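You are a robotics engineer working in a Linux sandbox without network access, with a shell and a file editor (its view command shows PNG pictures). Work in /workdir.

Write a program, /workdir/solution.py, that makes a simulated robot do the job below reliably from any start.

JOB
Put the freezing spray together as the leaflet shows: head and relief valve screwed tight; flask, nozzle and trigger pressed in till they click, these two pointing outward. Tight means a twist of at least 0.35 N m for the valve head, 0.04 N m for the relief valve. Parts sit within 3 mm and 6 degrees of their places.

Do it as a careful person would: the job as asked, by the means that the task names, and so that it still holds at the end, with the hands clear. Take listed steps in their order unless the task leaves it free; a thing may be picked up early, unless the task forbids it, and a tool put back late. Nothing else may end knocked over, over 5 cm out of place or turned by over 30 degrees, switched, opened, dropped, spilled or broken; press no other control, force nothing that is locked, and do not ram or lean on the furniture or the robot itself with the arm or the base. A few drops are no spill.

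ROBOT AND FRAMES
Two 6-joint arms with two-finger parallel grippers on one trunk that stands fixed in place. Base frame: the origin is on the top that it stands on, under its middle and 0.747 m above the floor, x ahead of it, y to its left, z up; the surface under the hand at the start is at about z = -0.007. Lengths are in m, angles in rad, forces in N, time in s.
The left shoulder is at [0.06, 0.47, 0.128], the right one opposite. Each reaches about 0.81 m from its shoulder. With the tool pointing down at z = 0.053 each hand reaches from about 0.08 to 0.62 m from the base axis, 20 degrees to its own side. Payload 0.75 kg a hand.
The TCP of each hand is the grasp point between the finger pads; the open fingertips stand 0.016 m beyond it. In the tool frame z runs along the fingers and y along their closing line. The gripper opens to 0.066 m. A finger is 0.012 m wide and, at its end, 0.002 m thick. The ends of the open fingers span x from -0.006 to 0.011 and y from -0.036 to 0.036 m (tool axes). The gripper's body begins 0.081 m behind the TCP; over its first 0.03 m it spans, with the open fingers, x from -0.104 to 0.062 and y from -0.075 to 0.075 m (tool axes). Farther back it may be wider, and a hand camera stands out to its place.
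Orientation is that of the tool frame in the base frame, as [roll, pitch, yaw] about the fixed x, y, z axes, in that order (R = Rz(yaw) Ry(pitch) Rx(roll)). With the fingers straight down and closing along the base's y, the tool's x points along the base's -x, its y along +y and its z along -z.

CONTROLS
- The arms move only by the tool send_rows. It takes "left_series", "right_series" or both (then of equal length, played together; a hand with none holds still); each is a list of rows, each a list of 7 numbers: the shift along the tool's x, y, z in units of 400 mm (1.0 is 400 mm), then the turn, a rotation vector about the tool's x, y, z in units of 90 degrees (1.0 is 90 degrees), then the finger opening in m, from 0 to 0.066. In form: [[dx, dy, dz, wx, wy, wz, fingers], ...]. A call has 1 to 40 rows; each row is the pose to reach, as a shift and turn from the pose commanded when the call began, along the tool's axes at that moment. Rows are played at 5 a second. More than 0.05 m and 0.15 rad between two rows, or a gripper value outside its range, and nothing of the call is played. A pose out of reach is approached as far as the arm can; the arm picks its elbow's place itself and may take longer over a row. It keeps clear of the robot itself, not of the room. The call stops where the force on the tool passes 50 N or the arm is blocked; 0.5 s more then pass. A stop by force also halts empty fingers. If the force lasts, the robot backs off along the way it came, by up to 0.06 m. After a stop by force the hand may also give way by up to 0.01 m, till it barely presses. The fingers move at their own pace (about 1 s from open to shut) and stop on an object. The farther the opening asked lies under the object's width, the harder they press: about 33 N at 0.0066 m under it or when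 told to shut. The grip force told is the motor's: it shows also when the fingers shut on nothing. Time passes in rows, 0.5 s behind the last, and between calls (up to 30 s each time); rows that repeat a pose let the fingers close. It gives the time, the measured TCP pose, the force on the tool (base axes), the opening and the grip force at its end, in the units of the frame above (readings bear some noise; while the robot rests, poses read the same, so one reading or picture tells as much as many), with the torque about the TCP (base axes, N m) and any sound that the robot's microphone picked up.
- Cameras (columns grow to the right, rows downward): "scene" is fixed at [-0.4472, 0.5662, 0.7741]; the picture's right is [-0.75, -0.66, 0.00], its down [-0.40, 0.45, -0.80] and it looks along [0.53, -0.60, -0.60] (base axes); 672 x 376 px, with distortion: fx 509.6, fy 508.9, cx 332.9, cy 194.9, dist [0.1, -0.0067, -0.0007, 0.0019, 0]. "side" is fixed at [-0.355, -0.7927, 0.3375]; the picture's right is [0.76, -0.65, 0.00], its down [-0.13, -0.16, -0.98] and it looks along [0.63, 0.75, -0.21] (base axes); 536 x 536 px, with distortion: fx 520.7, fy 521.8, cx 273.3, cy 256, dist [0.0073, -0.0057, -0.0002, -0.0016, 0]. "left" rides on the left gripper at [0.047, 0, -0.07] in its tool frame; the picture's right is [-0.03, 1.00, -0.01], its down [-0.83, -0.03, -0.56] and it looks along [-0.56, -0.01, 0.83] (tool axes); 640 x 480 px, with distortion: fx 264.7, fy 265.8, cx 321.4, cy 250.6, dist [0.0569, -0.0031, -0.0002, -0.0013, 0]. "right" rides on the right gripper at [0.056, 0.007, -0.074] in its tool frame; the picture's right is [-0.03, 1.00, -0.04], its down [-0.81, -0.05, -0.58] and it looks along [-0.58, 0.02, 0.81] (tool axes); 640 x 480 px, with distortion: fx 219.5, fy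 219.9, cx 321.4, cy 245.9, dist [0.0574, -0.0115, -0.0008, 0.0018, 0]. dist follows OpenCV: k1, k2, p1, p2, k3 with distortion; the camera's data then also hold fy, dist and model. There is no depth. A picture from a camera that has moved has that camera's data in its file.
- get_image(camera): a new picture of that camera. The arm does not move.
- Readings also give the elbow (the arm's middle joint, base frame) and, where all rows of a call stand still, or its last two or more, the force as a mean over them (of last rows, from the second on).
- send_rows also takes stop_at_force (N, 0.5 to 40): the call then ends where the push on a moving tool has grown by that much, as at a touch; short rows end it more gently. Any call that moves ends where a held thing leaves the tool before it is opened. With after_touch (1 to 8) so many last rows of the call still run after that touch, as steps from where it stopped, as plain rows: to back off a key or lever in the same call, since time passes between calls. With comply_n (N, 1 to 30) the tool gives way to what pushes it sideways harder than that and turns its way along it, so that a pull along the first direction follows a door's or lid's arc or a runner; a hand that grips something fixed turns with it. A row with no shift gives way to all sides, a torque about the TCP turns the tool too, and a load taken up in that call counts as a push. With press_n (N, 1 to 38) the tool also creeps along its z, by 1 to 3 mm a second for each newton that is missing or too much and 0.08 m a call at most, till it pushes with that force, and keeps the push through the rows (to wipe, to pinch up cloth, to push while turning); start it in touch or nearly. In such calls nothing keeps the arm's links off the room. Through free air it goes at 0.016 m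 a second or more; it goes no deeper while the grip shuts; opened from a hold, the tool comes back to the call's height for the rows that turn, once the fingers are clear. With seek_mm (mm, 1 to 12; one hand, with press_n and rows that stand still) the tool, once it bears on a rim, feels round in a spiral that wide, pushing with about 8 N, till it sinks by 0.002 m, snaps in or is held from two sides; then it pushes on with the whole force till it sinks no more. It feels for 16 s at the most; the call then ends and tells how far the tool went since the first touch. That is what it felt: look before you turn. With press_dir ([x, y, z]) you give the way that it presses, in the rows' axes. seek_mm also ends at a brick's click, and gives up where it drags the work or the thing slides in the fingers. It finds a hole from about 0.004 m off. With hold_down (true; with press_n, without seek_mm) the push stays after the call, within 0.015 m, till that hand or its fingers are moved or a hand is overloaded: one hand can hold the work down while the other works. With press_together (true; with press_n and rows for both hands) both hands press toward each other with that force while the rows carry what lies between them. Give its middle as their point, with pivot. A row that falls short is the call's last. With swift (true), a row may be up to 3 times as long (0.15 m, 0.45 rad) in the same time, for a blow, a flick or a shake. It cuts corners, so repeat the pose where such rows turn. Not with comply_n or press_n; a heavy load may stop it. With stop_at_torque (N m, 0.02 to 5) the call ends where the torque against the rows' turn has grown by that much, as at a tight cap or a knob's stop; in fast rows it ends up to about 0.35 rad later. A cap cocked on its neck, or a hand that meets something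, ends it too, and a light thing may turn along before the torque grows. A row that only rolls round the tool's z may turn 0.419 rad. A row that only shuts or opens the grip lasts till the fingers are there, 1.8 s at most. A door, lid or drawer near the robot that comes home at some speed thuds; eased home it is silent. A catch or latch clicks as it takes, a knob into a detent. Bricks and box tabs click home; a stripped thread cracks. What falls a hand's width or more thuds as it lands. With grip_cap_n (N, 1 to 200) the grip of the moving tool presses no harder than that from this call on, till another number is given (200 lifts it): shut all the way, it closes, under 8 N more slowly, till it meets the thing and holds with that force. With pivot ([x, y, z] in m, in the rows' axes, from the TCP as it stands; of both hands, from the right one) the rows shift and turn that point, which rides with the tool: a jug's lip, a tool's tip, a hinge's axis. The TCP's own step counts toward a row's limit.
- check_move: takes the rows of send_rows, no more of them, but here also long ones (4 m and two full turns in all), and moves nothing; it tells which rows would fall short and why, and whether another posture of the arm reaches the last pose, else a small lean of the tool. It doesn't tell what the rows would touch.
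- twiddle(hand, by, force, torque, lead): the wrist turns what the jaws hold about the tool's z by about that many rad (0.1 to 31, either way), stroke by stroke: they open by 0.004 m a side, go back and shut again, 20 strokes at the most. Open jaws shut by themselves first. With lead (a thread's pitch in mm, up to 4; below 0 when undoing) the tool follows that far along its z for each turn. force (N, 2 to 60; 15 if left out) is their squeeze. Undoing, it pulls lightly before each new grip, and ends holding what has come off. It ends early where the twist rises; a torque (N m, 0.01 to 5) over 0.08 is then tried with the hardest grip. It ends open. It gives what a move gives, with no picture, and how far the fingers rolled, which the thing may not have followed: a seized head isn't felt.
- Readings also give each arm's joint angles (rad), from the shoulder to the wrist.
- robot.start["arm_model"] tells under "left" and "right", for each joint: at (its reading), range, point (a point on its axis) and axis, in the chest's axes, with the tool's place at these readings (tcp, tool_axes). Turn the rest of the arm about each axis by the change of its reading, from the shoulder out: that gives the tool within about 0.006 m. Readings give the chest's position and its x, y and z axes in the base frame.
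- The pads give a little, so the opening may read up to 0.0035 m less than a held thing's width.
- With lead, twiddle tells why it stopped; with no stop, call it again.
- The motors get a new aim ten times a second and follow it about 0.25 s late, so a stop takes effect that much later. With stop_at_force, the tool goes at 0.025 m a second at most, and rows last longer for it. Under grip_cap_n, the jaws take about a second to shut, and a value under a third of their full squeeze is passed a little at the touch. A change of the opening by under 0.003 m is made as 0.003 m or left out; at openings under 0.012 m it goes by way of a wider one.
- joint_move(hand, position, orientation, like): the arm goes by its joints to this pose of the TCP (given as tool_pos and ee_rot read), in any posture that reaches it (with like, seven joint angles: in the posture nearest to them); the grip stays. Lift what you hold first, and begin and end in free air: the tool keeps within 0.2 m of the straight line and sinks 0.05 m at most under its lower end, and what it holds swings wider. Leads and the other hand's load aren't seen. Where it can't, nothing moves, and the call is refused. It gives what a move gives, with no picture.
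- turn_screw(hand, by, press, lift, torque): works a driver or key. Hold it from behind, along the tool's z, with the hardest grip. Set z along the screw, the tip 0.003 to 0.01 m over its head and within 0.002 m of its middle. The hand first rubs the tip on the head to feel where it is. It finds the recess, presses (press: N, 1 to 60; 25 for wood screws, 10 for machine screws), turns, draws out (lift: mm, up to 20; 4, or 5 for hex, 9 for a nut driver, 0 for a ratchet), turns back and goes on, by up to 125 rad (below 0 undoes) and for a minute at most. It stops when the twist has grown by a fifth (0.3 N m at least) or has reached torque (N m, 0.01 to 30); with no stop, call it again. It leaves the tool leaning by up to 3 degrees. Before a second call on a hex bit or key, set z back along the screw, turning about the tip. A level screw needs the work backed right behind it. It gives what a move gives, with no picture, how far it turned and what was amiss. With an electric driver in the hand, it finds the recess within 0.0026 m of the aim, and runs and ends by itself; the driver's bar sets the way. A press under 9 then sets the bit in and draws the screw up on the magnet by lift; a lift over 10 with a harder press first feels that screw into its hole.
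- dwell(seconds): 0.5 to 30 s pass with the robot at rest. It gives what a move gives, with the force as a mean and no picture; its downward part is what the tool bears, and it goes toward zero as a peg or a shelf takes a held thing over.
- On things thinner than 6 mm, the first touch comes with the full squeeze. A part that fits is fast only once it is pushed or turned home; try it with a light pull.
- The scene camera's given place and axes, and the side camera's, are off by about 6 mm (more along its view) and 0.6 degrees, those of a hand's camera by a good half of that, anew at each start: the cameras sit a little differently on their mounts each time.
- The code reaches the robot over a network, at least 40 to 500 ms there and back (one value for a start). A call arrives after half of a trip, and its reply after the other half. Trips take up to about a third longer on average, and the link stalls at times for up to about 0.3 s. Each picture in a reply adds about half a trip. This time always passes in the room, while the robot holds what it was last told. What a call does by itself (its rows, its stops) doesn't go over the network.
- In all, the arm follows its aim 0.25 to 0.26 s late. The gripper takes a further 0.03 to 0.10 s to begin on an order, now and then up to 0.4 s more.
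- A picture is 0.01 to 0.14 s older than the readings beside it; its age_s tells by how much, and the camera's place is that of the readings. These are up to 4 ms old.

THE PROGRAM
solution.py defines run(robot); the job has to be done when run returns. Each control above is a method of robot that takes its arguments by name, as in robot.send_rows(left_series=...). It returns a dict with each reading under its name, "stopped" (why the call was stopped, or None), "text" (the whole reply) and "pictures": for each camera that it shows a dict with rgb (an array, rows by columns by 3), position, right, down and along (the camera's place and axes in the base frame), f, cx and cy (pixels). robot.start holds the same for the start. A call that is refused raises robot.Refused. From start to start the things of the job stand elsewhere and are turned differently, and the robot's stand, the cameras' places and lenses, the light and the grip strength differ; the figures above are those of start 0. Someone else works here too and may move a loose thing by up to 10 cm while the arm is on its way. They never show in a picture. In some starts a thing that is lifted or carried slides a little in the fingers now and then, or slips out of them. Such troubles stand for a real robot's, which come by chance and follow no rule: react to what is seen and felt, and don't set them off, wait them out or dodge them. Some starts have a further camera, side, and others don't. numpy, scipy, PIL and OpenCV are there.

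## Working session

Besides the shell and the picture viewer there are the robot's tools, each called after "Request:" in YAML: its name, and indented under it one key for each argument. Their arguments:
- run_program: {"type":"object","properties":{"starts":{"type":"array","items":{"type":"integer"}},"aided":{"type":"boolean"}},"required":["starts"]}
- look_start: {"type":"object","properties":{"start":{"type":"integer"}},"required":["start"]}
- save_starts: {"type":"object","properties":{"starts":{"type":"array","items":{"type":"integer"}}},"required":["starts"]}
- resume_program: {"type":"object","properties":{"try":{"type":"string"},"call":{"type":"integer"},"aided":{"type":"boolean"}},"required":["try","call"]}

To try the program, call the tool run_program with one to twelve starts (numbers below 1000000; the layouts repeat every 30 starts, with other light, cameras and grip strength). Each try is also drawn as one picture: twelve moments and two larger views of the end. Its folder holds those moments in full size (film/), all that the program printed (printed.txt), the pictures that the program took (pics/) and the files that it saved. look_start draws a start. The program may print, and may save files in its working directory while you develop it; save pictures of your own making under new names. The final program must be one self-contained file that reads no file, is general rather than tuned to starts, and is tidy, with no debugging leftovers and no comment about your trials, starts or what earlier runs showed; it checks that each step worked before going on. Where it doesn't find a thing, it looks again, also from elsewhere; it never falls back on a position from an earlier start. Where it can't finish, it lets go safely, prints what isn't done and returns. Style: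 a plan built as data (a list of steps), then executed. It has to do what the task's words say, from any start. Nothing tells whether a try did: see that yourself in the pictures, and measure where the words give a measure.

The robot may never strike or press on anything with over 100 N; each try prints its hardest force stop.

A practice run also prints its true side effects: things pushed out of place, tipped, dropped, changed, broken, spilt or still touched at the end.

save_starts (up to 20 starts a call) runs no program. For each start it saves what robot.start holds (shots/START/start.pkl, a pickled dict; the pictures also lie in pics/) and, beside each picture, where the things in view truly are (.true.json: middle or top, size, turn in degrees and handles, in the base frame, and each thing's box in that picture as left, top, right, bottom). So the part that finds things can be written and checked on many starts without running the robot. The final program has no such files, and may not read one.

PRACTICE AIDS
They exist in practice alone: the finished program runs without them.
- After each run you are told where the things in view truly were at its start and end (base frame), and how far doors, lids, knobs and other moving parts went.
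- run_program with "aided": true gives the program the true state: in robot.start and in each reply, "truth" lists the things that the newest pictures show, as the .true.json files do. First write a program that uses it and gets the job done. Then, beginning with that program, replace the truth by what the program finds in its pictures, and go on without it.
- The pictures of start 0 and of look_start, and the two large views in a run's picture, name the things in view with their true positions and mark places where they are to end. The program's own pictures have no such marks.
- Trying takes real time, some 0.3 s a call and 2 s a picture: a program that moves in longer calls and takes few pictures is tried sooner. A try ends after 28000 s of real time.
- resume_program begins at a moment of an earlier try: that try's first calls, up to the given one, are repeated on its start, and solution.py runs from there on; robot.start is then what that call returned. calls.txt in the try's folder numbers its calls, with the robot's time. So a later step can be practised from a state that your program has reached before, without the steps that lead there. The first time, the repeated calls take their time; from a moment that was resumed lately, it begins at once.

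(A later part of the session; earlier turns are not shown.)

```bash
cd /workdir && cat lib/j_job.py
```

```text
# ---------------------------------------------------------------- the job

@dataclass(frozen=True)
class Thread:
    """How a part is screwed down."""

    pitch: float    # mm
    seated: float   # N m, the twists of two strokes together once it no longer runs freely
    tight: float    # the twist read once it is tight, with a margin for the wrist's friction
    push: float     # N, with which each hand bears down while it is tightened
    squeeze: float  # N, so that the fingers slip before the thread strips


THREADS = {"head": Thread(2, 0.4, 0.52, 12, 200), "valve": Thread(1, 0.22, 0.13, 5, 24)}
RESTING_PUSH = 6


class Job(Handler):
    """The steps that the plan is made of. Each can be tried again after a setback."""

    def __init__(self, robot):
        super().__init__(robot)
        self.holder, self.worker = self.arms
        self.strokes = dict.fromkeys(THREADS, 0)

    def survey(self):
        self.anchor()
        for arm in self.arms:
            back = frame([0.22, np.clip(arm.pose[1, 3], -0.4, 0.4), 0.24], arm.pose[:3, :3])
            arm.move(back, arm.station(*PARKED))
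        self.find(*SEARCH_ORDER)
        side = self.things["stand"].pose[1, 3] - self.things["flask"].pose[1, 3]
        self.holder, self.worker = sorted(self.arms, key=lambda arm: arm.sign * side)

    def spot_costs(self, spots):
        """How ill spots suit the spray: far for an arm, or close to the trunk or to other things."""
        relief = self.world.relief(None, self.things["foot"])
        points = np.c_[spots, np.full(len(spots), self.world.table.pose[2, 3])]
        holding = frame([0.13, 0, 0.07], pointing(self.holder.inward, 86 * DEG))
        trunk = (holding - self.holder.as_read(holding))[:2, 3]
        costs = ((spots[:, 0] - 0.14) / 0.06) ** 2
        costs += 100 * ramp(norm(spots - trunk), 0.115, 0.09) ** 2
        for arm, easy in ((self.worker, 0.45), (self.holder, 0.47)):
            reach = norm(spots - arm.tool.shoulder[:2])
            costs += 11 * ramp(reach, easy, easy + 0.1) ** 2 + 60 * ramp(reach, 0.5, 0.56) ** 2
        for margin, weight in ((0.055, 100), (0.06, 2), (0.07, 1)):
            costs += weight * (relief.lack(points, margin) > 0.002)
        for low in (self.things[name] for name in ("ring", "valve", "head")):
            costs += 4 * bool(low.parent) * ramp(norm(spots - low.pose[:2, 3]), 0.125, 0.085)
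        return costs

    def set_foot(self):
        """Stand the foot on a free spot that both hands reach well."""
        foot = self.things["foot"]
        if not foot.parent:
            self.find("foot")
        self.make_way(None)
        grid = product(np.arange(0.09, 0.252, 0.005), np.arange(-0.08, 0.082, 0.005))
        spots = np.array([foot.pose[:2, 3], *grid])
        costs = self.spot_costs(spots)
        if foot.parent is self.world.table and costs[0] < costs.min() + 1.1:
            self.mounted = ["foot"]
        else:
            self.spot.nominal = frame([*spots[costs.argmin()], 0])
            self.mount("foot")

    def handiest(self, name):
        """The arm that holds a part, or else the one that takes it most easily."""
        thing = self.things[name]
        usual = None if name == "foot" else self.worker if name in RESTS else self.holder

        def ease(arm):
            strain = arm.strain(thing.pose @ self.grasp(arm, name))
            return 25 * arm.sign * thing.pose[1, 3] + 5 * (arm is usual) - min(strain, 1000)

        return max([arm for arm in self.arms if thing.parent is arm.tool] or self.arms, key=ease)

    def take(self, name):
        arm = self.handiest(name)
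        if arm is self.steadying:
            self.release()
        self.make_way(arm)
        if self.things[name].parent is not arm.tool:
            self.pick(arm, name)
        return arm

    def fetch(self, name):
        """Have a part upright in a hand, wherever it has got to."""
        lost = [other for other in (name, "foot") if not self.things[other].parent]
        if lost:
            self.find(*lost)
        if self.things[name].crosswise:
            self.stand_up(self.take(name), name)
        if "head" in self.mounted and not self.steadying:
            self.steady()
        return self.take(name)

    def mount(self, name):
        part, arm = PARTS[name], self.fetch(name)
        self.place(arm, name)
        self.let_go(arm, name)
        if part.clicks and not self.clicked:
            self.push_home(arm, name)
        if not (part.clicks and self.clicked):
            if self.inspect(arm, name):
                self.things[name].parent = None
                raise Setback(f"the {name} does not show in its place")
            if part.clicks or name != "foot" and self.misplaced(name, part.thread):
                raise Setback(f"the {name} has not gone home")
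        else:
            self.fasten(name)
            self.inspect(arm, name)
        self.mounted.append(name)

    def secure(self, name):
        """Put a part that only balances onto its rest, or taking the ring may shake it off."""
        thing, (low, high) = self.things[name], BALANCING[name]
        balancing = thing.parent and low < norm(self.off_rest(name)[:2]) < high
        if isinstance(thing.parent, Tool) or balancing and not thing.crosswise:
            self.put_on_rest(self.take(name), name)

    def lay_ring(self):
        """Drop the ring over the neck, and see to it that it falls to the shoulder."""
        arm, ring = self.worker, self.things["ring"]
        if not ring.parent:
            self.find("ring")
        if ring.parent is not self.things["flask"]:
            self.place(self.fetch("ring"), "ring")
        for _ in range(4):
            self.set_on("ring", 0)
            if self.inspect(arm, "ring") and not self.locate_on_carrier("ring", [arm.view()]):
                self.lose("ring")
            if (ring.local - self.seat("ring"))[2, 3] < 0.005:
                self.mounted.append("ring")
                return
            self.unhook_ring(arm)
        raise Setback("the ring hangs on the neck")

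    def fasten(self, name):
        thing = self.things[name]
        seat = turned(frame(self.seat(name)[:3, 3]), bearing(thing.local[:3, 0]))
        thing.tie(seat, spread([0.3, 0.3, 0.5], [0.4, 0.4, np.inf]))

    def level_hand(self, back):
        """The holding hand level with the sleeve, this far back from it."""
        centre = self.world.body(self.things["flask"]).world(73 * Z)
        yaw = bearing(centre - self.holder.tool.shoulder)
        return frame(centre, pointing(yaw, 86 * DEG)) @ frame(-back * Z)

    def steady(self):
        """Take the sleeve from the side and press it down, which keeps the flask from turning."""
        arm = self.holder
        if not self.steadying:
            self.make_way(None)
            arm.grip(WIDE_OPEN)
            arm.anchor(arm.joints_for(shifted(self.level_hand(0.11), 0.13 * Z)))
            self.steadying = arm
            arm.move(self.level_hand(0.07))
            self.look(arm, *self.mounted)
            arm.settle(self.level_hand(0.055), leeway=FAIR)
            self.look(arm, *self.mounted)
        arm.move(self.level_hand(0), step=0.01)
        arm.settle(self.level_hand(0), leeway=FAIR)
        arm.grip(0)
        if abs(arm.tool.opening - PARTS["sleeve"].width * self.world.mm) > 0.005:
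            self.release()
            raise Setback("the fingers missed the sleeve")
        arm.stand = arm.tool.joints
        arm.bear(RESTING_PUSH)
        self.unsettle(1.5)

    def renew_hold(self):
        """Take the sleeve anew once the holding hand has slid down it, toward the table."""
        arm = self.holder
        if arm.stand is not None and arm.tool.jacobian[2] @ (arm.stand - arm.tool.joints) > 0.011:
            arm.stand = None
            arm.roll(0, WIDE_OPEN)
        if arm.stand is None:
            self.steady()

    def release(self):
        arm = self.steadying
        if arm:
            arm.stand = None
            arm.roll(0, WIDE_OPEN)
            for back in (0, 0.005, 0.02, 0.045, 0.08):
                arm.settle(shifted(self.level_hand(back), -0.005 * Z), leeway=ROUGH)
            arm.move(shifted(self.level_hand(0.11), 0.13 * Z))
            arm.anchor(arm.joints_for(arm.station(*PARKED)))
            self.steadying = None

    def stroke_start(self):
        """Quarter turns from this yaw keep the working hand's camera off the holding hand."""
        return (45 + 25 * self.worker.sign) * DEG

    def over_axis(self, name, yaw, clear=0.0):
        """The working hand with its own axis on that of a mounted part."""
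        return self.hand_at(self.things[name].pose, PARTS[name].tips + clear, yaw) @ frame(TIPS * X)

    def come_over(self, name, yaw):
        """Bring the open working hand down round a mounted part."""
        arm = self.worker
        arm.fingers = self.gape(name)
        self.travel(arm, arm.within_reach(self.over_axis(name, yaw, 55)))
        self.things[name].loosen(spread([0.5, 0.5, 1], [0.5, 0.5, 3]))
        self.look(arm, *self.mounted)
        arm.settle(self.over_axis(name, yaw, 35), leeway=FAIR)
        self.look(arm, *self.mounted)
        arm.move(self.over_axis(name, yaw, 2), step=0.01)

    def line_up(self, name, yaw):
        """Swing the opened fingers back round a mounted part, and centre them on it."""
        arm = self.worker
        if not arm.fingers:
            arm.roll(wrap(arm.inward + arm.swing(arm.pose) - yaw), self.gape(name), grip_cap_n=200)
        self.renew_hold()
        self.unsettle()
        self.things["head"].loosen(spread(0.2, [0, 0, 5]))
        self.things[name].loosen(spread([0, 0, 0.3], 0))
        self.look(arm, *self.mounted)
        arm.settle(self.over_axis(name, yaw), leeway=spread([1.2, 1.2, 1.5], 1.3))

    def turn(self, name, angle):
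        """Grip a part, turn it clockwise, and tell the twist that it then takes."""
        arm = self.worker
        arm.roll(angle, 0, grip_cap_n=THREADS[name].squeeze)
        if abs(arm.tool.opening - PARTS[name].width * self.world.mm) > 0.0045:
            raise Setback(f"the fingers missed the {name}")
        self.things[name].nominal = turned(self.things[name].nominal, -angle)
        return arm.reading("wrist_torque")[2]

    def screw(self, name):
        """Run a part down by quarter turns, more warily toward the end, and tighten it."""
        thing, thread, yaw = self.things[name], THREADS[name], self.stroke_start()
        if name in self.mounted:
            self.come_over(name, yaw)
        else:
            self.place(self.fetch(name), name, yaw)
            self.let_go(self.worker, name)
            self.mounted.append(name)
        twists = [0.0]
        for stroke in range(19):
            self.line_up(name, yaw)
            self.strokes[name] += 1
            parts = 1 if self.strokes[name] < 10 else 3
            for _ in range(parts):
                twists.append(self.turn(name, np.pi / 2 / parts))
                if sum(twists[-2:]) > thread.seated:
                    break
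            lead = min(thread.pitch / 4 * MM, (thing.local - self.seat(name))[2, 3])
            thing.nominal = shifted(thing.nominal, -lead * Z)
            if (sum(twists[-2:]) > thread.seated or stroke > 15) and self.tighten(name, yaw):
                thing.loosen(spread([0.5, 0.5, 2], [1, 1, 0]))
                self.fasten(name)
                return
        raise Setback(f"the {name} does not come tight")

    def tighten(self, name, yaw, ease=0.0):
        """Bear down with both hands, turn a seated part in small steps, and tell if it is tight."""
        arm, thread = self.worker, THREADS[name]
        self.line_up(name, yaw)
        self.turn(name, 0)
        self.holder.bear(max(thread.push, RESTING_PUSH))
        arm.bear(thread.push)
        if ease:
            self.turn(name, -ease)
            self.turn(name, ease - 8 * DEG)
        tight = any(self.turn(name, 2 * DEG) > thread.tight for _ in range(20))
        self.holder.bear(RESTING_PUSH)
        arm.grip(self.gape(name), grip_cap_n=200)
        self.renew_hold()
        return tight

    def ring_bulge(self, swing):
        """Look from one side how far the ring stands out from under the head, in mm on average."""
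        arm, head = self.worker, self.things["head"]
        yaw = arm.inward + arm.sign * swing * DEG
        self.travel(arm, self.hand_at(head.pose, 58, yaw) @ frame(0.025 * X))
        self.unsettle()
        view = arm.view()
        self.world.observe(head, view)
        band = [[rot((yaw + angle * DEG) * Z) @ [-radius, 0, -3] * self.world.mm + head.pose[:3, 3]
                 for radius in np.arange(23, 31, 0.25)] for angle in range(-64, 65, 4)]
        pixels = view.picture.project(apply(inverse(view.camera.pose), band))
        return 8 * likeness("orange", remap(view.picture.rgb, pixels)).mean()

    def seat_ring(self):
        """The head's last turn may drag the ring out; then ease the head and tighten it anew."""
        yaw = self.stroke_start() - 40 * DEG
        for allowed in np.linspace(0.6, 1.8, 12):
            if all(bulge < allowed for bulge in accumulate(map(self.ring_bulge, (150, 30, -90)))):
                return
            self.come_over("head", yaw)
            if not self.tighten("head", yaw, ease=38 * DEG):
                self.screw("head")
        raise Setback("the ring stands out from under the head")

    def sight_pegs(self):
        """See how the head is turned; from one side the relief valve may hide a peg."""
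        arm, head = self.worker, self.things["head"]
        for yaw in self.stroke_start() - np.array([0, 60, 30]) * DEG:
            self.travel(arm, arm.within_reach(self.over_axis("head", yaw, 60)))
            self.unsettle(1.5)
            if self.world.search(head, [arm.view()], head.parent, all_turns(head.pose),
                                 spread([3, 3, 0], [0, 0, 16]), spread([2, 2, 1], [1, 1, 10])):
                self.fasten("head")
                return
        raise Setback("the pegs do not show")

    def face(self):
        """Turn the whole spray by its head, so that the pegs stand clear of the holding hand."""
        arm, head, yaw = self.worker, self.things["head"], self.stroke_start()
        on_nozzle = self.seat("nozzle") @ self.grasp(arm, "nozzle")
        for _ in range(4):
            self.sight_pegs()
            angle = (bearing(head.pose[:3, 0]) - bearing(self.holder.pose[:3, 1]) + 0.4) % np.pi
            angle = min(angle - 0.4, angle - 0.4 + np.pi,
                        key=lambda turn: turn + arm.strain(turned(head.pose, -turn) @ on_nozzle))
            if angle < 0.4:
                return
            self.come_over("head", yaw)
            self.holder.bear(0)
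            strokes = int(angle / 1.75) + 1
            for _ in range(strokes):
                self.line_up("head", yaw)
                self.turn("head", angle / strokes)
            arm.grip(WIDE_OPEN)
            self.holder.bear(RESTING_PUSH)
        raise Setback("the spray does not turn")

    def snug(self):
        """Make sure that pressing on the pegs has not loosened the head."""
        axis = self.things["head"].pose[:3, 0]
        yaw = bearing(axis * np.sign(axis[0]))
        self.come_over("head", yaw)
        if not self.tighten("head", yaw):
            raise Setback("the head does not come tight")

    def finish(self):
        self.park(self.worker)
        self.release()
        self.unsettle(1.5)
        names = ("head", "valve", "trigger", "nozzle")
        unseen = self.inspect(self.worker, *names)
        self.park(self.worker)
        amiss = [name for name in names if name in unseen or self.misplaced(name)]
        if amiss:
            raise Setback("not seen in place: " + ", ".join(amiss))

    def recover(self):
        """After a setback, bring the hands up into free air and look for what is lost."""
        for arm in self.arms:
            if arm is self.steadying and not arm.fingers:
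                arm.bear(RESTING_PUSH)
            if arm is self.steadying or self.parked(arm):
                continue
            load = self.load(arm)
            if load and not self.holds(arm, load.name):
                load.parent = None
            if not self.load(arm):
                arm.grip(max(arm.fingers, arm.tool.opening + 0.012 * (not arm.fingers)), grip_cap_n=200)
            self.travel(arm, shifted(arm.pose, max(0.17 - arm.pose[2, 3], 0.01) * Z))
            if self.lost():
                arm.grip(arm.fingers if self.load(arm) else WIDE_OPEN)
                self.locate(self.lost(), [arm.view()])

    def give_up(self):
        """Put back what is held, and take the hands away."""
        for arm in self.arms:
            load = self.load(arm)
            if load:
                goal = self.source @ inverse(load.local)
                self.travel(arm, shifted(goal, (0.11 if load.name == "tube" else 0.03) * Z))
                self.sink(arm, goal)
                arm.grip(self.gape(load.name))
                load.put(self.world.table, inverse(self.world.table.pose) @ load.pose, ROUGH)
        self.make_way(None)
        self.release()


PLAN = [
    ("find the parts", Job.survey),
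    ("stand the foot where both hands reach it", Job.set_foot),
    ("press the flask into the foot", Job.mount, "flask"),
    ("slide the sleeve over the flask", Job.mount, "sleeve"),
    ("make sure of the dip tube on the stand", Job.secure, "tube"),
    ("make sure of the nozzle on the stand", Job.secure, "nozzle"),
    ("make sure of the trigger on the stand", Job.secure, "trigger"),
    ("lay the seal ring round the neck", Job.lay_ring),
    ("hang the dip tube into the flask", Job.mount, "tube"),
    ("set the valve head on the neck", Job.mount, "head"),
    ("hold the spray steady", Job.steady),
    ("screw the valve head tight", Job.screw, "head"),
    ("see that the head has not squeezed the seal ring out", Job.seat_ring),
    ("screw the relief valve on tight", Job.screw, "valve"),
    ("turn the pegs clear of the holding hand", Job.face),
    ("press the trigger on, pointing outward", Job.mount, "trigger"),
    ("press the nozzle on, pointing outward", Job.mount, "nozzle"),
    ("check that the valve head is still tight", Job.snug),
    ("clear the hands and check the spray", Job.finish),
]
TRIES = 4


def attempt(job, action, *arguments):
    """Carry out an action; tell what went wrong, if anything did."""
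    try:
        action(job, *arguments)
    except Setback as setback:
        return str(setback)
    return None


def execute(job, plan):
    for number, (title, *step) in enumerate(plan):
        for _ in range(TRIES):
            trouble = attempt(job, *step)
            if not trouble:
                break
            print(f"Setback ({title}): {trouble}")
            attempt(job, Job.recover)
        else:
            attempt(job, Job.give_up)
            print("Not done: " + "; ".join(title for title, *_ in plan[number:]))
            return
    print("The spray is put together.")


def run(robot):
    execute(Job(robot), PLAN)
```

```bash
cd /workdir && sed -n 1,330p lib/i_handling.py
```

```text
# ---------------------------------------------------------------- handling the parts

@dataclass(frozen=True)
class Part:
    """Where a part goes and how it is held; lengths in mm."""

    on: str              # what carries it in the end
    seat: tuple          # its place on that
    entry: float         # how far over its place it begins to engage
    bears: float         # if it stops higher over its place than this, it has caught on an edge
    tips: float          # how high on it the fingertips take hold
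    width: float         # how far they are open then
    room: float = 16     # how much wider they come to it; less, inside a soft, round part
    grip: float = 0      # the opening that they are told, to take hold
    lean: float = 0      # how far the hand leans, for room or for reach
    thread: float = 0    # how far over its place it rests until it is screwed down
    clicks: bool = False
    ledge: tuple = None  # the finger opening and height at which it can be pushed from above


PARTS = {
    "foot": Part("spot", (0, 0, 0), 5, 8, 13, 32.5, room=-14, grip=40),
    "flask": Part("foot", (0, 0, 8), 18, 5, 107, 33.7, clicks=True, ledge=(37, 104.9)),
    "sleeve": Part("flask", (0, 0, 17.9), 109, 5, 53, 55.3),
    "ring": Part("flask", (0, 0, 104.9), 29, 5, -6, 39, room=18, grip=39),
    "tube": Part("flask", (0, 0, 34.3), 93, 4, 99.5, 12.8, lean=12 * DEG),
    "head": Part("flask", (0, 0, 109.2), 32, 12, 13, 51.2, thread=7.5),
    "valve": Part("head", (0, 0, 36.5), 9, 5.7, 15, 17, thread=3.2),
    "trigger": Part("head", (-PEG_OFFSET, 0, 38.2), 11, 7, 5, 13.8, clicks=True, ledge=(0, 22)),
    "nozzle": Part("head", (PEG_OFFSET, 0, 38.2), 11, 7, 23.5, 5.4, clicks=True, ledge=(8, 20.8)),
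}

# How far beside its rest a part only balances on an edge of the stand, in mm.
BALANCING = {"tube": (14, 45), "nozzle": (4, 22), "trigger": (11, 25)}
FEELERS = [(0, 0), (0, 0), (1.3, 0), (-1.3, 0), (0, 1.3), (0, -1.3)]
PARKED = (0.18, 0.38, 0.22)
ROUNDS = ([PARKED, (0.18, 0.28, 0.22), (0.18, 0.18, 0.22), (0.18, 0.08, 0.22)],
          [(0.28, 0.42, 0.29), (0.28, 0.3, 0.29), (0.28, 0.14, 0.29), (0.08, 0.22, 0.22),
           (0.08, 0.31, 0.22)])
SEARCH_ORDER = ("foot", "ring", "valve", "stand", "head", "tube", "nozzle", "trigger", "sleeve",
                "flask")


@dataclass(frozen=True)
class Berth:
    """A place to lower a part into: on what, where on that, and by which things it is seen."""

    carrier: Node
    local: np.ndarray
    marks: list

    @property
    def pose(self):
        return self.carrier.pose @ self.local


class Handler:
    """Finds, takes, carries and seats parts."""

    def __init__(self, robot):
        self.robot, self.reply = robot, robot.start
        self.world = World(robot.start)
        self.things = self.world.things
        self.arms = [Arm(self, side) for side in self.world.tools]
        self.spot = Node(self.world.belief, self.world.table)
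        self.mounted = []
        self.steadying = None
        self.source, self.gripped, self.shown = None, 0.0, 0.0
        self.misses = []
        self.clicked = False

    def call(self, control, **arguments):
        try:
            self.reply = getattr(self.robot, control)(**arguments)
        except self.robot.Refused as refusal:
            raise Setback(f"a move was refused: {refusal}") from refusal
        self.world.read(self.reply)
        self.clicked |= any(word in str(self.reply.get("heard")) for word in ("snap", "click"))
        return self.reply

    def anchor(self, *arms):
        """Give arms known aims again. One that rests on the sleeve aims where it stands."""
        for arm in arms or self.arms:
            arm.aim = arm.tool.joints
            if arm is not self.steadying or arm.fingers:
                with suppress(Setback):
                    arm.anchor()

    def load(self, arm):
        return next((thing for thing in self.things.values() if thing.parent is arm.tool), None)

    def carrier(self, name):
        return self.things.get(PARTS[name].on, self.spot)

    def apart(self, one, other):
        """How far two things are from each other, if their places are known."""
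        one, other = self.things[one], self.things[other]
        return norm((one.pose - other.pose)[:2, 3]) if one.parent and other.parent else np.inf

    def off_rest(self, name):
        """How far a part lies from its rest, in mm along the stand's axes."""
        stand = self.world.body(self.things["stand"])
        return stand.local(self.things[name].pose[:3, 3]) - RESTS.get(name, 0)

    def seat(self, name, over=0.0):
        """A part's place on its carrier, pointing outward."""
        place = PARTS[name].seat
        return turned(frame((place + over * Z) * self.world.mm), bearing(place))

    def hand_at(self, pose, height, yaw, lean=0.0):
        """The hand facing yaw, with its fingertips so many mm up the axis of a pose."""
        axes = pointing(yaw - bearing(pose[:3, 0]), lean)
        return pose @ frame(height * self.world.mm * Z, axes) @ frame(-TIPS)

    # Looking

    def look(self, arm, *names):
        """Take a picture, and tell for each thing how far it shows where it is believed to be."""
        view = arm.view()
        return {name: self.world.observe(self.things[name], view, 0.2) for name in names}

    def review(self, arm, wanted):
        """Check what lies loose in sight, search for what has moved, and tell if one thing shows."""
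        view, seen = arm.view(), []
        for name in SEARCH_ORDER:
            thing = self.things[name]
            if thing.parent is self.world.table or name == wanted:
                thing.loosen(spread([1, 1, 0], [0, 0, 0 if thing.round else 1]))
                merit = self.world.observe(thing, view, 0.25 if name == wanted else 0.5)
                if merit > 0 or (merit < -0.15 or name == wanted) and self.locate([name], [view]):
                    seen.append(name)
        return wanted in seen

    def unsettle(self, shift=1.0):
        """The spray may have slid and turned, and its soft foot gives under the holding hand."""
        sag = 1.5 if self.steadying else 0
        self.things["foot"].loosen(spread([shift, shift, sag], [sag / 5, sag / 5, 0]))
        if "head" in self.mounted:
            self.things["head"].loosen(spread(0, [0, 0, 1.5]))

    def lose(self, name):
        self.things[name].parent = None
        raise Setback(f"the {name} is not where it was")

    def lost(self):
        return [name for name in SEARCH_ORDER if not self.things[name].parent]

    def locate(self, names, views):
        names = [name for name in names if not self.locate_on_carrier(name, views)]
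        found = [self.world.locate(self.things[name], views) for name in names]
        for thing in (self.things[name] for name in ("ring", "valve") if name in names):
            if thing.parent and self.things["stand"].parent:
                floor = self.world.floor_under(thing.pose, thing.shape.points)
                thing.tie(frame(floor * self.world.mm * Z), spread([np.inf, np.inf, 0.5], np.inf))
        self.world.read(self.reply)
        return all(found)

    def locate_on_carrier(self, name, views):
        """Search for a part over its place, where it may have been left or have caught."""
        if name == "stand" or PARTS[name].on not in self.mounted:
            return False
        thing, carrier = self.things[name], self.carrier(name)
        span = spread([5, 5, 7], [15, 15, 0 if thing.round else 16])
        seats = product({name, "nozzle"} if name == "trigger" else {name},
                        np.arange(0, min(PARTS[name].entry, 25), 10))
        places = [pose for seat in seats
                  for pose in all_turns(carrier.pose @ self.seat(*seat), 1 if thing.round else 12)]
        return self.world.search(thing, views, carrier, places, span, span / 2)

    def find(self, *names):
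        """Look over the table with the free hands, and again from elsewhere, till these are found."""
        for stations in ROUNDS:
            views = []
            for arm in self.arms:
                if arm is not self.steadying and not self.load(arm):
                    self.make_way(arm)
                    arm.fingers = WIDE_OPEN
                    for station in stations:
                        self.travel(arm, arm.station(*station))
                        views.append(arm.view())
            self.locate(self.lost(), views)
            for name in set(names) & set(self.lost()) & set(SIDE_HOLDS):
                if self.mounted or stations is ROUNDS[-1]:
                    self.world.locate_fallen(self.things[name], views)
                    self.world.read(self.reply)
            missing = [name for name in names if not self.things[name].parent]
            if not missing:
                return
        raise Setback("not found: " + ", ".join(missing))

    # Moving

    def travel(self, arm, goal):
        """Take the hand and its load to a goal, or over it, on a taut line over everything."""
        start, load, count = arm.pose, self.load(arm), 36
        relief = self.world.relief(arm.tool, load)
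        bodies = [arm.tool.body(), arm.tool.body(opening=arm.fingers)]
        bodies += [self.world.body(load)] if load else []
        points = apply(inverse(start), np.vstack([b.world(b.shape.points) for b in bodies]))
        swing = (arm.swing(goal) - arm.swing(start)) * np.r_[0, 0, 0, Z] * (start[2, 2] < -0.7)
        way, routes = twist_between(start, nudged(goal, -swing)), []
        for pace in (1, 3, 1 / 3):
            poses = [nudged(nudged(start, way * share), swing * share ** pace)
                     for share in np.linspace(0, 1, count + 1)]
            heights = [pose[2, 3] + max(relief.lack(apply(pose, points), 0.016).max() + 0.012, 0)
                       for pose in poses]
            routes.append((max(heights) + 0.02 * (pace != 1), poses, np.array(heights)))
        _, poses, heights = min(routes, key=lambda route: route[0])
        corners = sorted(ConvexHull([*enumerate(heights), (0, -1), (count, -1)]).vertices)[:-2]
        route = [shifted(poses[i], (np.interp(i, corners, heights[corners]) - poses[i][2, 3]) * Z)
                 for i in sorted({*corners, *range(0, count, 9)})]
        if route[0][2, 3] > start[2, 3] + 0.002:
            arm.move(route[0], step=0.012)
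        arm.move(*route[1:])

    def make_way(self, arm):
        for other in self.arms:
            if other is not arm and other is not self.steadying:
                self.park(other)

    def parked(self, arm):
        return norm((arm.pose - arm.station(*PARKED))[:3, 3]) < 0.03

    def park(self, arm):
        if not self.parked(arm):
            self.travel(arm, arm.station(*PARKED))

    def roomiest(self, arm, name, poses, sequel=None):
        """Of some poses of the hand on a part, the one with most room that is not far swung.

        A sequel tells where the hand then has to go from each; it needs room there too.
        """
        relief = self.world.relief(arm.tool, self.things[name])
        hand = arm.tool.body(opening=self.gape(name)).shape.points * MM

        def crowding(pose):
            if arm.tool.joints_for(pose) is None:
                return np.inf
            return sum(ramp(relief.lack(apply(pose, hand), margin), -margin, 0).sum()
                       * (0.004 / margin) ** 2 for margin in (0.004, 0.01, 0.024))

        def cost(pose):
            tried = sum(norm(twist_between(pose, miss) / spread(12, 25)) < 1 for miss in self.misses)
            later = crowding(sequel(pose)) if sequel else 0
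            return crowding(pose) + arm.strain(pose) + 3 * tried + later

        return min(poses, key=cost)

    # Taking

    def width(self, name):
        width = SIDE_HOLDS[name][2] if self.things[name].crosswise else PARTS[name].width
        return width * self.world.mm

    def gape(self, name):
        room = 12 if self.things[name].crosswise else PARTS[name].room
        return min(self.width(name) + room * self.world.mm, WIDE_OPEN)

    def side_grasp(self, arm, name):
        """The hand's pose on a fallen part, in the part's frame."""
        (middle, line, width), back = SIDE_HOLDS[name], inverse(self.things[name].pose)
        across = unit(np.cross(line, back[:3, 2]))
        spins = (0,) if width < 10 else (-20, 0, 20)
        leans = (16,) if name == "tube" else (-12, 0, 16)
        poses = []
        for way, spin, lean in product((1, -1), spins, leans):
            axes = (rot(spin * DEG * line) @ rot(-lean * DEG * across)
                    @ np.c_[way * line, way * across, np.cross(line, across)])
            tips = (middle + (3.5 + width / 7) * axes[:, 2]) * self.world.mm
            poses.append(inverse(back) @ frame(tips, axes) @ frame(-TIPS))
        return back @ self.roomiest(
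            arm, name, poses, lambda pose: self.perch(arm, name, back @ pose).pose @ back @ pose)

    def rolled(self, pose):
        """Poses into which leaning fingers can roll the nozzle about its barrel."""
        barrel = frame(32.4 * self.world.mm * Z)
        return [pose @ barrel @ frame(0 * Z, rot(roll * DEG * X)) @ inverse(barrel)
                for roll in (-30, -20, 20, 30)]

    def grasp(self, arm, name):
        """The hand's pose on a part, in the part's frame."""
        part, thing, mm = PARTS[name], self.things[name], self.world.mm
        if thing.crosswise:
            return self.side_grasp(arm, name)
        stand, middle, tips = self.things["stand"], thing.pose, part.tips
        off_rest = self.off_rest(name)
        yaws = arm.inward + np.arange(-150, 151, 15) * DEG
        leans = [part.lean] if part.lean else [0, -10 * DEG, -20 * DEG]
        if name in ("nozzle", "trigger"):
            yaws, leans = [bearing(-middle[:3, 0])], [0]
            if arm.tool.joints_for(self.hand_at(middle, tips, yaws[0])) is None:
                yaws = [bearing(middle[:3, 0])]
            if norm(off_rest[:2]) > 4:
                tips = max(tips, PIN + 2.5)
        elif name == "ring" and norm(off_rest / [8, 25, 6]) < 1:
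            middle = shifted(middle, -np.clip(off_rest[0], -3.5, 3.5) * mm * stand.pose[:3, 0])
            skews = [0] if self.apart("ring", "valve") > 0.055 else [-8, 0, 8]
            yaws = [bearing(way * stand.pose[:3, 1]) + skew * DEG for way in (1, -1) for skew in skews]
        elif name == "ring":
            tips, leans = 0, [0, 12 * DEG]
        poses = [self.hand_at(middle, tips, yaw, lean) for yaw in yaws for lean in leans]
        if name == "nozzle" and norm(off_rest[:2]) > 4:
            poses += [self.hand_at(pose, 28, yaws[0]) for pose in self.rolled(middle)]
        return inverse(thing.pose) @ self.roomiest(arm, name, poses)

    def pick(self, arm, name):
        part, thing = PARTS[name], self.things[name]
        arm.fingers = WIDE_OPEN
        grasp = self.grasp(arm, name)
        for _ in range(3):
            planned = thing.pose @ grasp
            self.travel(arm, arm.within_reach(shifted(planned, 0.075 * Z)))
            if not self.review(arm, name):
                self.lose(name)
            grasp = self.grasp(arm, name)
            if norm(twist_between(planned, thing.pose @ grasp) / spread(12, 20)) < 1:
                break
        arm.fingers = self.gape(name)
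        arm.move(shifted(thing.pose @ grasp, 0.034 * Z), step=0.02)
        if self.look(arm, name)[name] < 0:
            self.lose(name)
        arm.settle(shifted(thing.pose @ grasp, 0.026 * Z), leeway=FAIR)
        by_touch = thing.crosswise or name == "ring" and abs(apply(grasp, TIPS)[2]) < 0.001
        arm.move(shifted(thing.pose @ grasp, (0.007 if by_touch else 0.003) * Z), step=0.008)
        thing.loosen(spread([1, 1, 0], 0))
        if self.look(arm, name)[name] < -0.1:
            self.lose(name)
        if by_touch:
```

```bash
cd /workdir && sed -n 330,620p lib/i_handling.py
```

```text
        if by_touch:
            self.sink(arm, shifted(thing.pose @ grasp, (0.002 if thing.crosswise else -0.001) * Z))
        else:
            arm.settle(thing.pose @ grasp, leeway=spread(0.8, 1))
        self.source = thing.pose
        self.misses.append(thing.pose @ grasp)
        if (arm.pose - thing.pose @ grasp)[2, 3] < 0.005:
            arm.grip(part.grip * self.world.mm)
        if abs(arm.tool.opening - self.width(name)) > 0.004:
            arm.grip(self.gape(name))
            thing.loosen(spread([3, 3, 0], [0, 0, 0 if thing.round else 6]))
            raise Setback(f"the fingers missed the {name}")
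        held = inverse(arm.pose) @ turned(thing.pose, bearing(grasp[:3, 0]) * thing.round)
        held[1, 3] *= name != "ring"
        if name == "nozzle" and not thing.crosswise:
            held = min([held, *self.rolled(held)], key=lambda pose: abs(pose[1, 2]))
        thing.put(arm.tool, held, spread(1, [1, 2, 1.5]))
        self.gripped, self.shown = arm.tool.opening, 0.0
        self.check_hold(arm, name)
        arm.move(shifted(arm.pose, 0.025 * Z), step=0.008)
        if name == "ring" and apply(grasp, TIPS)[2] < -0.003:
            arm.grip(35 * self.world.mm)  # clear of the bars; flat sides keep the ring from swivelling
        self.check_hold(arm, name)
        self.misses = []

    def check_hold(self, arm, name, *others):
        """See how a part lies in the fingers now, for it may have slid; tell how others show."""
        view = arm.view()
        fit = self.world.fit(self.things[name], view)
        # The same sight again would add only its errors.
        if not (fit and self.shown > 0 and fit.support > 0.38 + self.shown and fit.surprise < 1.5):
            self.follow_slide(self.things[name], view)
        if (self.shown > 0 or self.shown == 0 and name != "ring") and self.holds(arm, name):
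            return {other: self.world.observe(self.things[other], view, 0.2) for other in others}
        if name == "ring" or not self.holds(arm, name):
            self.things[name].parent = None
            arm.grip(self.gape(name))
        raise Setback(f"the {name} does not show in the fingers")

    def follow_slide(self, thing, view):
        for slide in (spread([0.6, 0.2, 0.7], [0.4, 1.5, 0.4]), spread([3, 0.5, 4], [1, 13, 2])):
            thing.loosen(slide, TIPS)
            if thing.name == "ring":
                self.world.choose_shape(thing, view, OVAL_RINGS)
            fit = self.world.fit(thing, view)
            if not fit or fit.support > 0.5 + max(self.shown - 0.12, 0):
                break
        self.shown = self.world.observe(thing, view, 0.2)

    def holds(self, arm, name):
        """Whether a part is still in the fingers; the limp ring does not show in their opening."""
        if name == "ring":
            return self.things[name].local[2, 3] < TIPS[2] + 0.006
        return self.gripped / 3 < arm.tool.opening < self.gripped + 0.004

    # Seating

    def holding(self, name, berth, over, aside=(0, 0)):
        """The hand's pose that has the part in it so many mm over a berth."""
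        place = shifted(berth.local, np.r_[aside, over] * self.world.mm)
        return berth.carrier.pose @ place @ inverse(self.things[name].local)

    def best_turn(self, arm, name, berth, yaw=None):
        """A berth turned to suit the hand, or to have it face a yaw, if the part may be turned."""
        if name in ("nozzle", "trigger"):
            return berth
        held = self.things[name].local
        poses = [pose @ inverse(held) for pose in all_turns(berth.pose, 36)]
        best = (self.roomiest(arm, name, poses) if yaw is None else
                max(poses, key=lambda pose: pose[:3, 1] @ pointing(yaw)[:, 1]))
        return replace(berth, local=inverse(berth.carrier.pose) @ best @ held)

    def place(self, arm, name, yaw=None):
        """Carry the held part over its place and lower it till it bears or clicks."""
        part = PARTS[name]
        berth = Berth(self.carrier(name), self.seat(name), self.mounted)
        berth = self.best_turn(arm, name, berth, yaw)
        self.size_up(arm, name, self.holding(name, berth, part.entry + 14))
        self.hover(arm, name, berth)
        if name == "ring":
            self.drop_ring(arm, berth)
            return
        height = self.lower(arm, name, berth, part.thread)
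        if part.clicks:
            self.press(arm, height * self.world.mm)

    def put_on_rest(self, arm, name):
        thing, stand, table = self.things[name], self.things["stand"], self.world.table
        berth = Berth(stand, frame(np.multiply(RESTS[name], self.world.mm)), ["stand"])
        berth = self.best_turn(arm, name, berth)
        stand.loosen(spread([1, 1, 0], [0, 0, 0.5]))
        self.hover(arm, name, berth)
        self.lower(arm, name, berth, 3)
        arm.grip(self.gape(name))
        thing.put(table, inverse(table.pose) @ berth.pose, spread([2, 2, 1], [3, 3, 5]))
        arm.move(shifted(arm.pose, 0.035 * Z), step=0.008)
        if self.look(arm, name)[name] < 0:
            self.lose(name)

    def hover(self, arm, name, berth):
        entry = PARTS[name].entry
        self.travel(arm, self.holding(name, berth, entry + 14))
        self.check_hold(arm, name, *berth.marks)
        arm.settle(self.holding(name, berth, entry + 6), self.things[name].local[:3, 3], ROUGH)
        self.check_hold(arm, name, *berth.marks)

    def lower(self, arm, name, berth, stop):
        """Feel the held part down to so many mm over a berth; tell how high it then is."""
        thing, height = self.things[name], PARTS[name].entry
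        for aside in FEELERS:
            arm.settle(self.holding(name, berth, height + 3, aside), thing.local[:3, 3],
                       ROUGH if name == "foot" else FINE)
            height = stop + self.sink(arm, self.holding(name, berth, stop, aside)) / self.world.mm
            if thing.crosswise:  # held so, it tips in the fingers rather than stop the hand
                self.check_hold(arm, name, *berth.marks)
                height = (thing.pose - berth.pose)[2, 3] / self.world.mm - 1
            if self.clicked or height < PARTS[name].bears:
                return height
            arm.creep(shifted(arm.pose, 0.004 * Z))
            self.unsettle()
            self.check_hold(arm, name, *berth.marks)
        raise Setback(f"the {name} caught on its way in")

    def drop_ring(self, arm, berth):
        hand = arm.tool.body(self.holding("ring", berth, 0))
        tips = self.world.body(self.things["flask"]).local(hand.world(hand.shape.points))[:, 2].min()
        arm.settle(self.holding("ring", berth, RIM + 2 - tips), self.things["ring"].local[:3, 3],
                   spread(0.7, 1.5))
        arm.roll(0, 49 * self.world.mm)
        # Should it cling to the fingers, it comes off round the neck.
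        arm.move(self.holding("ring", berth, 11), step=0.008)
        arm.roll(0, WIDE_OPEN)

    def perch(self, arm, name, grasp):
        """Where on its carrier a part can be left by a hand that holds it from the side."""
        carrier = self.carrier(name).pose
        outward = bearing(carrier[:3, 3] - arm.tool.shoulder) - bearing(carrier[:3, 0])
        yaw = outward - arm.sign * 18 * DEG - bearing(grasp[:3, 2])  # askew, the wrist stays bent
        seat = self.seat("nozzle" if name == "trigger" and np.cos(yaw) > 0 else name)
        return Berth(self.carrier(name), turned(frame(seat[:3, 3]), yaw), self.mounted)

    def stand_up(self, arm, name):
        """Turn a part that was picked up lying upright, and leave it loosely on its carrier."""
        part, thing, aloft = PARTS[name], self.things[name], arm.station(0.2, 0.3, 0.3)
        self.size_up(arm, name, self.hand_at(self.things["foot"].pose, 200, arm.inward))
        self.travel(arm, aloft)
        self.check_hold(arm, name)
        berth = self.perch(arm, name, inverse(thing.local))
        level = self.holding(name, berth, 0) @ frame(-0.04 * Z)
        level[2, 3] = 0.34
        arm.change_posture(level)
        try:
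            self.travel(arm, self.holding(name, berth, part.entry + 40) @ frame(-0.02 * Z))
            self.check_hold(arm, name, *berth.marks)
            self.hover(arm, name, berth)
            self.lower(arm, name, berth, 8.5 if name in ("nozzle", "trigger") else part.thread)
            self.let_go(arm, name)
            thing.put(thing.parent, shifted(berth.local, 0.002 * Z), spread([1, 1, 3], [3, 3, 6]))
            arm.move(arm.pose @ frame(-0.04 * Z), step=0.007)
        finally:
            self.travel(arm, level)
            arm.change_posture(aloft)

    def unhook_ring(self, arm):
        """Brush the ring off the neck's rim, where it hangs, with the shut fingertips."""
        ring, flask = self.things["ring"], self.things["flask"]
        high = unit((flask.pose[:3, 3] - ring.pose[:3, 3] - 0.02 * ring.pose[:3, 2]) * [1, 1, 0])
        yaw = arm.closing_along(high)
        self.travel(arm, self.hand_at(flask.pose, RIM + 18, yaw))
        self.look(arm, *self.mounted, "ring")
        arm.grip(0)
        for out, up in ((0, 8), (4, 1.5), (11, 1.5), (14, 1.5), (17, 1.5)):
            arm.settle(shifted(self.hand_at(flask.pose, RIM + up, yaw), out * self.world.mm * high),
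                       leeway=spread(0.7, 1))

    def size_up(self, arm, name, above):
        """Stop beside the way down, where the held part does not hide the spray, and look."""
        if not self.mounted:
            return
        side = np.sign(above[:3, 1] @ [1, 0.7 * arm.sign, 0])
        for aside in ([0.02, 0.06 * side], [0.06, 0.04 * side]):
            self.travel(arm, arm.within_reach(shifted(above, above[:3, :2] @ aside * [1, 1, 0])))
            for stray in (1, 6):
                self.unsettle(stray)
                if max(self.check_hold(arm, name, *self.mounted).values()) > 0.15:
                    return
        if not self.steadying:
            self.things["foot"].parent = None
        raise Setback("the spray is not where it was")

    def sink(self, arm, goal):
        """Lower the hand in short steps till it bears on something; tell how far it is from the goal."""
        top = height = (arm.pose - goal)[2, 3]
        self.clicked, stalls = False, 0
        while height > -0.002 and stalls < (2 if height < 0.003 else 3) and not self.clicked:
            step = 0.01 if 0.014 < height < top - 0.03 else 0.003
            arm.creep(shifted(goal, (height - step) * Z), 3 * stalls)
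            before, height = height, (arm.pose - goal)[2, 3]
            stalls = stalls + 1 if before - height < 0.001 else 0
        return height

    def press(self, arm, height):
        """Press a part that is so high over its seat ever harder, till it clicks or the hand slips."""
        start, bounds = arm.pose, [0.003, 0.003, max(height, 0) + 0.003]
        try:
            for force in range(12, 45, 4):
                if self.clicked or norm((arm.pose - start)[:3, 3] / bounds) > 1:
                    break
                arm.bear(force)
        except Setback:
            arm.anchor()
        arm.bear(0)

    def let_go(self, arm, name):
        """Take the fingers off a part that is in its place."""
        arm.grip(self.gape(name))
        while abs(arm.tool.opening - arm.fingers) > 0.005 and arm.pose[2, 3] < 0.16:
            arm.grip(arm.tool.opening + 0.002)
            arm.creep(shifted(arm.pose, 0.003 * Z))
            arm.grip(self.gape(name))
        self.set_on(name, PARTS[name].thread)

    def set_on(self, name, over):
        """Believe a part to be about this far over its place."""
        thing, carrier = self.things[name], self.carrier(name)
        local = inverse(carrier.pose) @ thing.pose
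        if name == "foot":
            thing.put(self.world.table, frame([*thing.pose[:2, 3], 0]), spread([3, 3, 0.3], 0))
        else:
            seat = turned(frame(self.seat(name, over)[:3, 3]), bearing(local[:3, 0]))
            sigmas = spread([2, 2, 9], [9, 9, 0]) if name == "ring" else spread([1, 1, 3], [1, 1, 4])
            thing.put(carrier, seat, sigmas)
            self.unsettle()

    def push_home(self, arm, name):
        """Push a part the rest of its way with the fingertips."""
        part, thing = PARTS[name], self.things[name]
        yaw, seat = arm.inward + arm.swing(arm.pose), self.seat(name)
        rise = max((thing.local - seat)[2, 3], 0) + 0.026
        self.travel(arm, shifted(self.hand_at(thing.parent.pose @ seat, part.ledge[1], yaw), rise * Z))
        thing.loosen(spread(0, [0, 0, 0 if thing.round else 5]))
        if self.look(arm, *self.mounted, name)[name] < -0.2:
            self.lose(name)
        arm.grip(part.ledge[0] * self.world.mm)
        goal = self.hand_at(thing.parent.pose @ seat, part.ledge[1], yaw)
        arm.settle(shifted(goal, (rise - 0.002 if part.ledge[0] else rise - 0.02) * Z))
        height = self.sink(arm, goal)
        if not thing.round:
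            self.turn_outward(arm, name)
        self.press(arm, height)
        arm.move(shifted(arm.pose, 0.01 * Z), step=0.008)

    def turn_outward(self, arm, name):
        """Turn a part on its peg till it points outward; once it has clicked it no longer turns."""
        thing = self.things[name]
        for _ in range(6):
            thing.loosen(spread([0.5, 0.5, 1], [2, 2, 5]))
            seen = self.look(arm, *self.mounted, name)[name] > 0
            error = twist_between(self.seat(name), thing.local)[5]
            if self.clicked or seen and abs(error) < 1.7 * DEG:
                return
            arm.roll(error, arm.fingers)
        raise Setback(f"the {name} does not point outward")

    def inspect(self, arm, *names):
        """Look at the spray from the side, if need be from several, till these parts show."""
        centre = self.things["foot"].pose[:3, 3]
        top = max(body.world(body.shape.points)[:, 2].max()
                  for body in (self.world.body(self.things[n]) for n in (*self.mounted, *names)))
        unseen = set(names)
        for swing in (0, 0.5, -0.3):
            yaw = bearing(centre - arm.tool.shoulder) - arm.sign * swing
            self.travel(arm, frame([*centre[:2], max(top + 0.03, 0.17)], pointing(yaw)) @ frame(0.09 * X))
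            if arm.fingers < WIDE_OPEN:
                arm.grip(WIDE_OPEN)
            merits = self.look(arm, *dict.fromkeys([*self.mounted, *names]))
            unseen -= {name for name in names if merits[name] > 0}
            if not unseen:
                break
        return unseen

    def misplaced(self, name, over=0.0):
        """Whether a part is seen farther from its place than it may be."""
        thing = self.things[name]
        miss = twist_between(self.seat(name, over), thing.local)
        middle = carried(miss[:, None], PARTS[name].tips * self.world.mm * Z)[:3, 0]
        turn = miss[3:] if name in ("nozzle", "trigger") else turn_onto(Z, thing.local[:3, 2])
        return norm(middle) > 0.003 or norm(turn) > 6 * DEG
```

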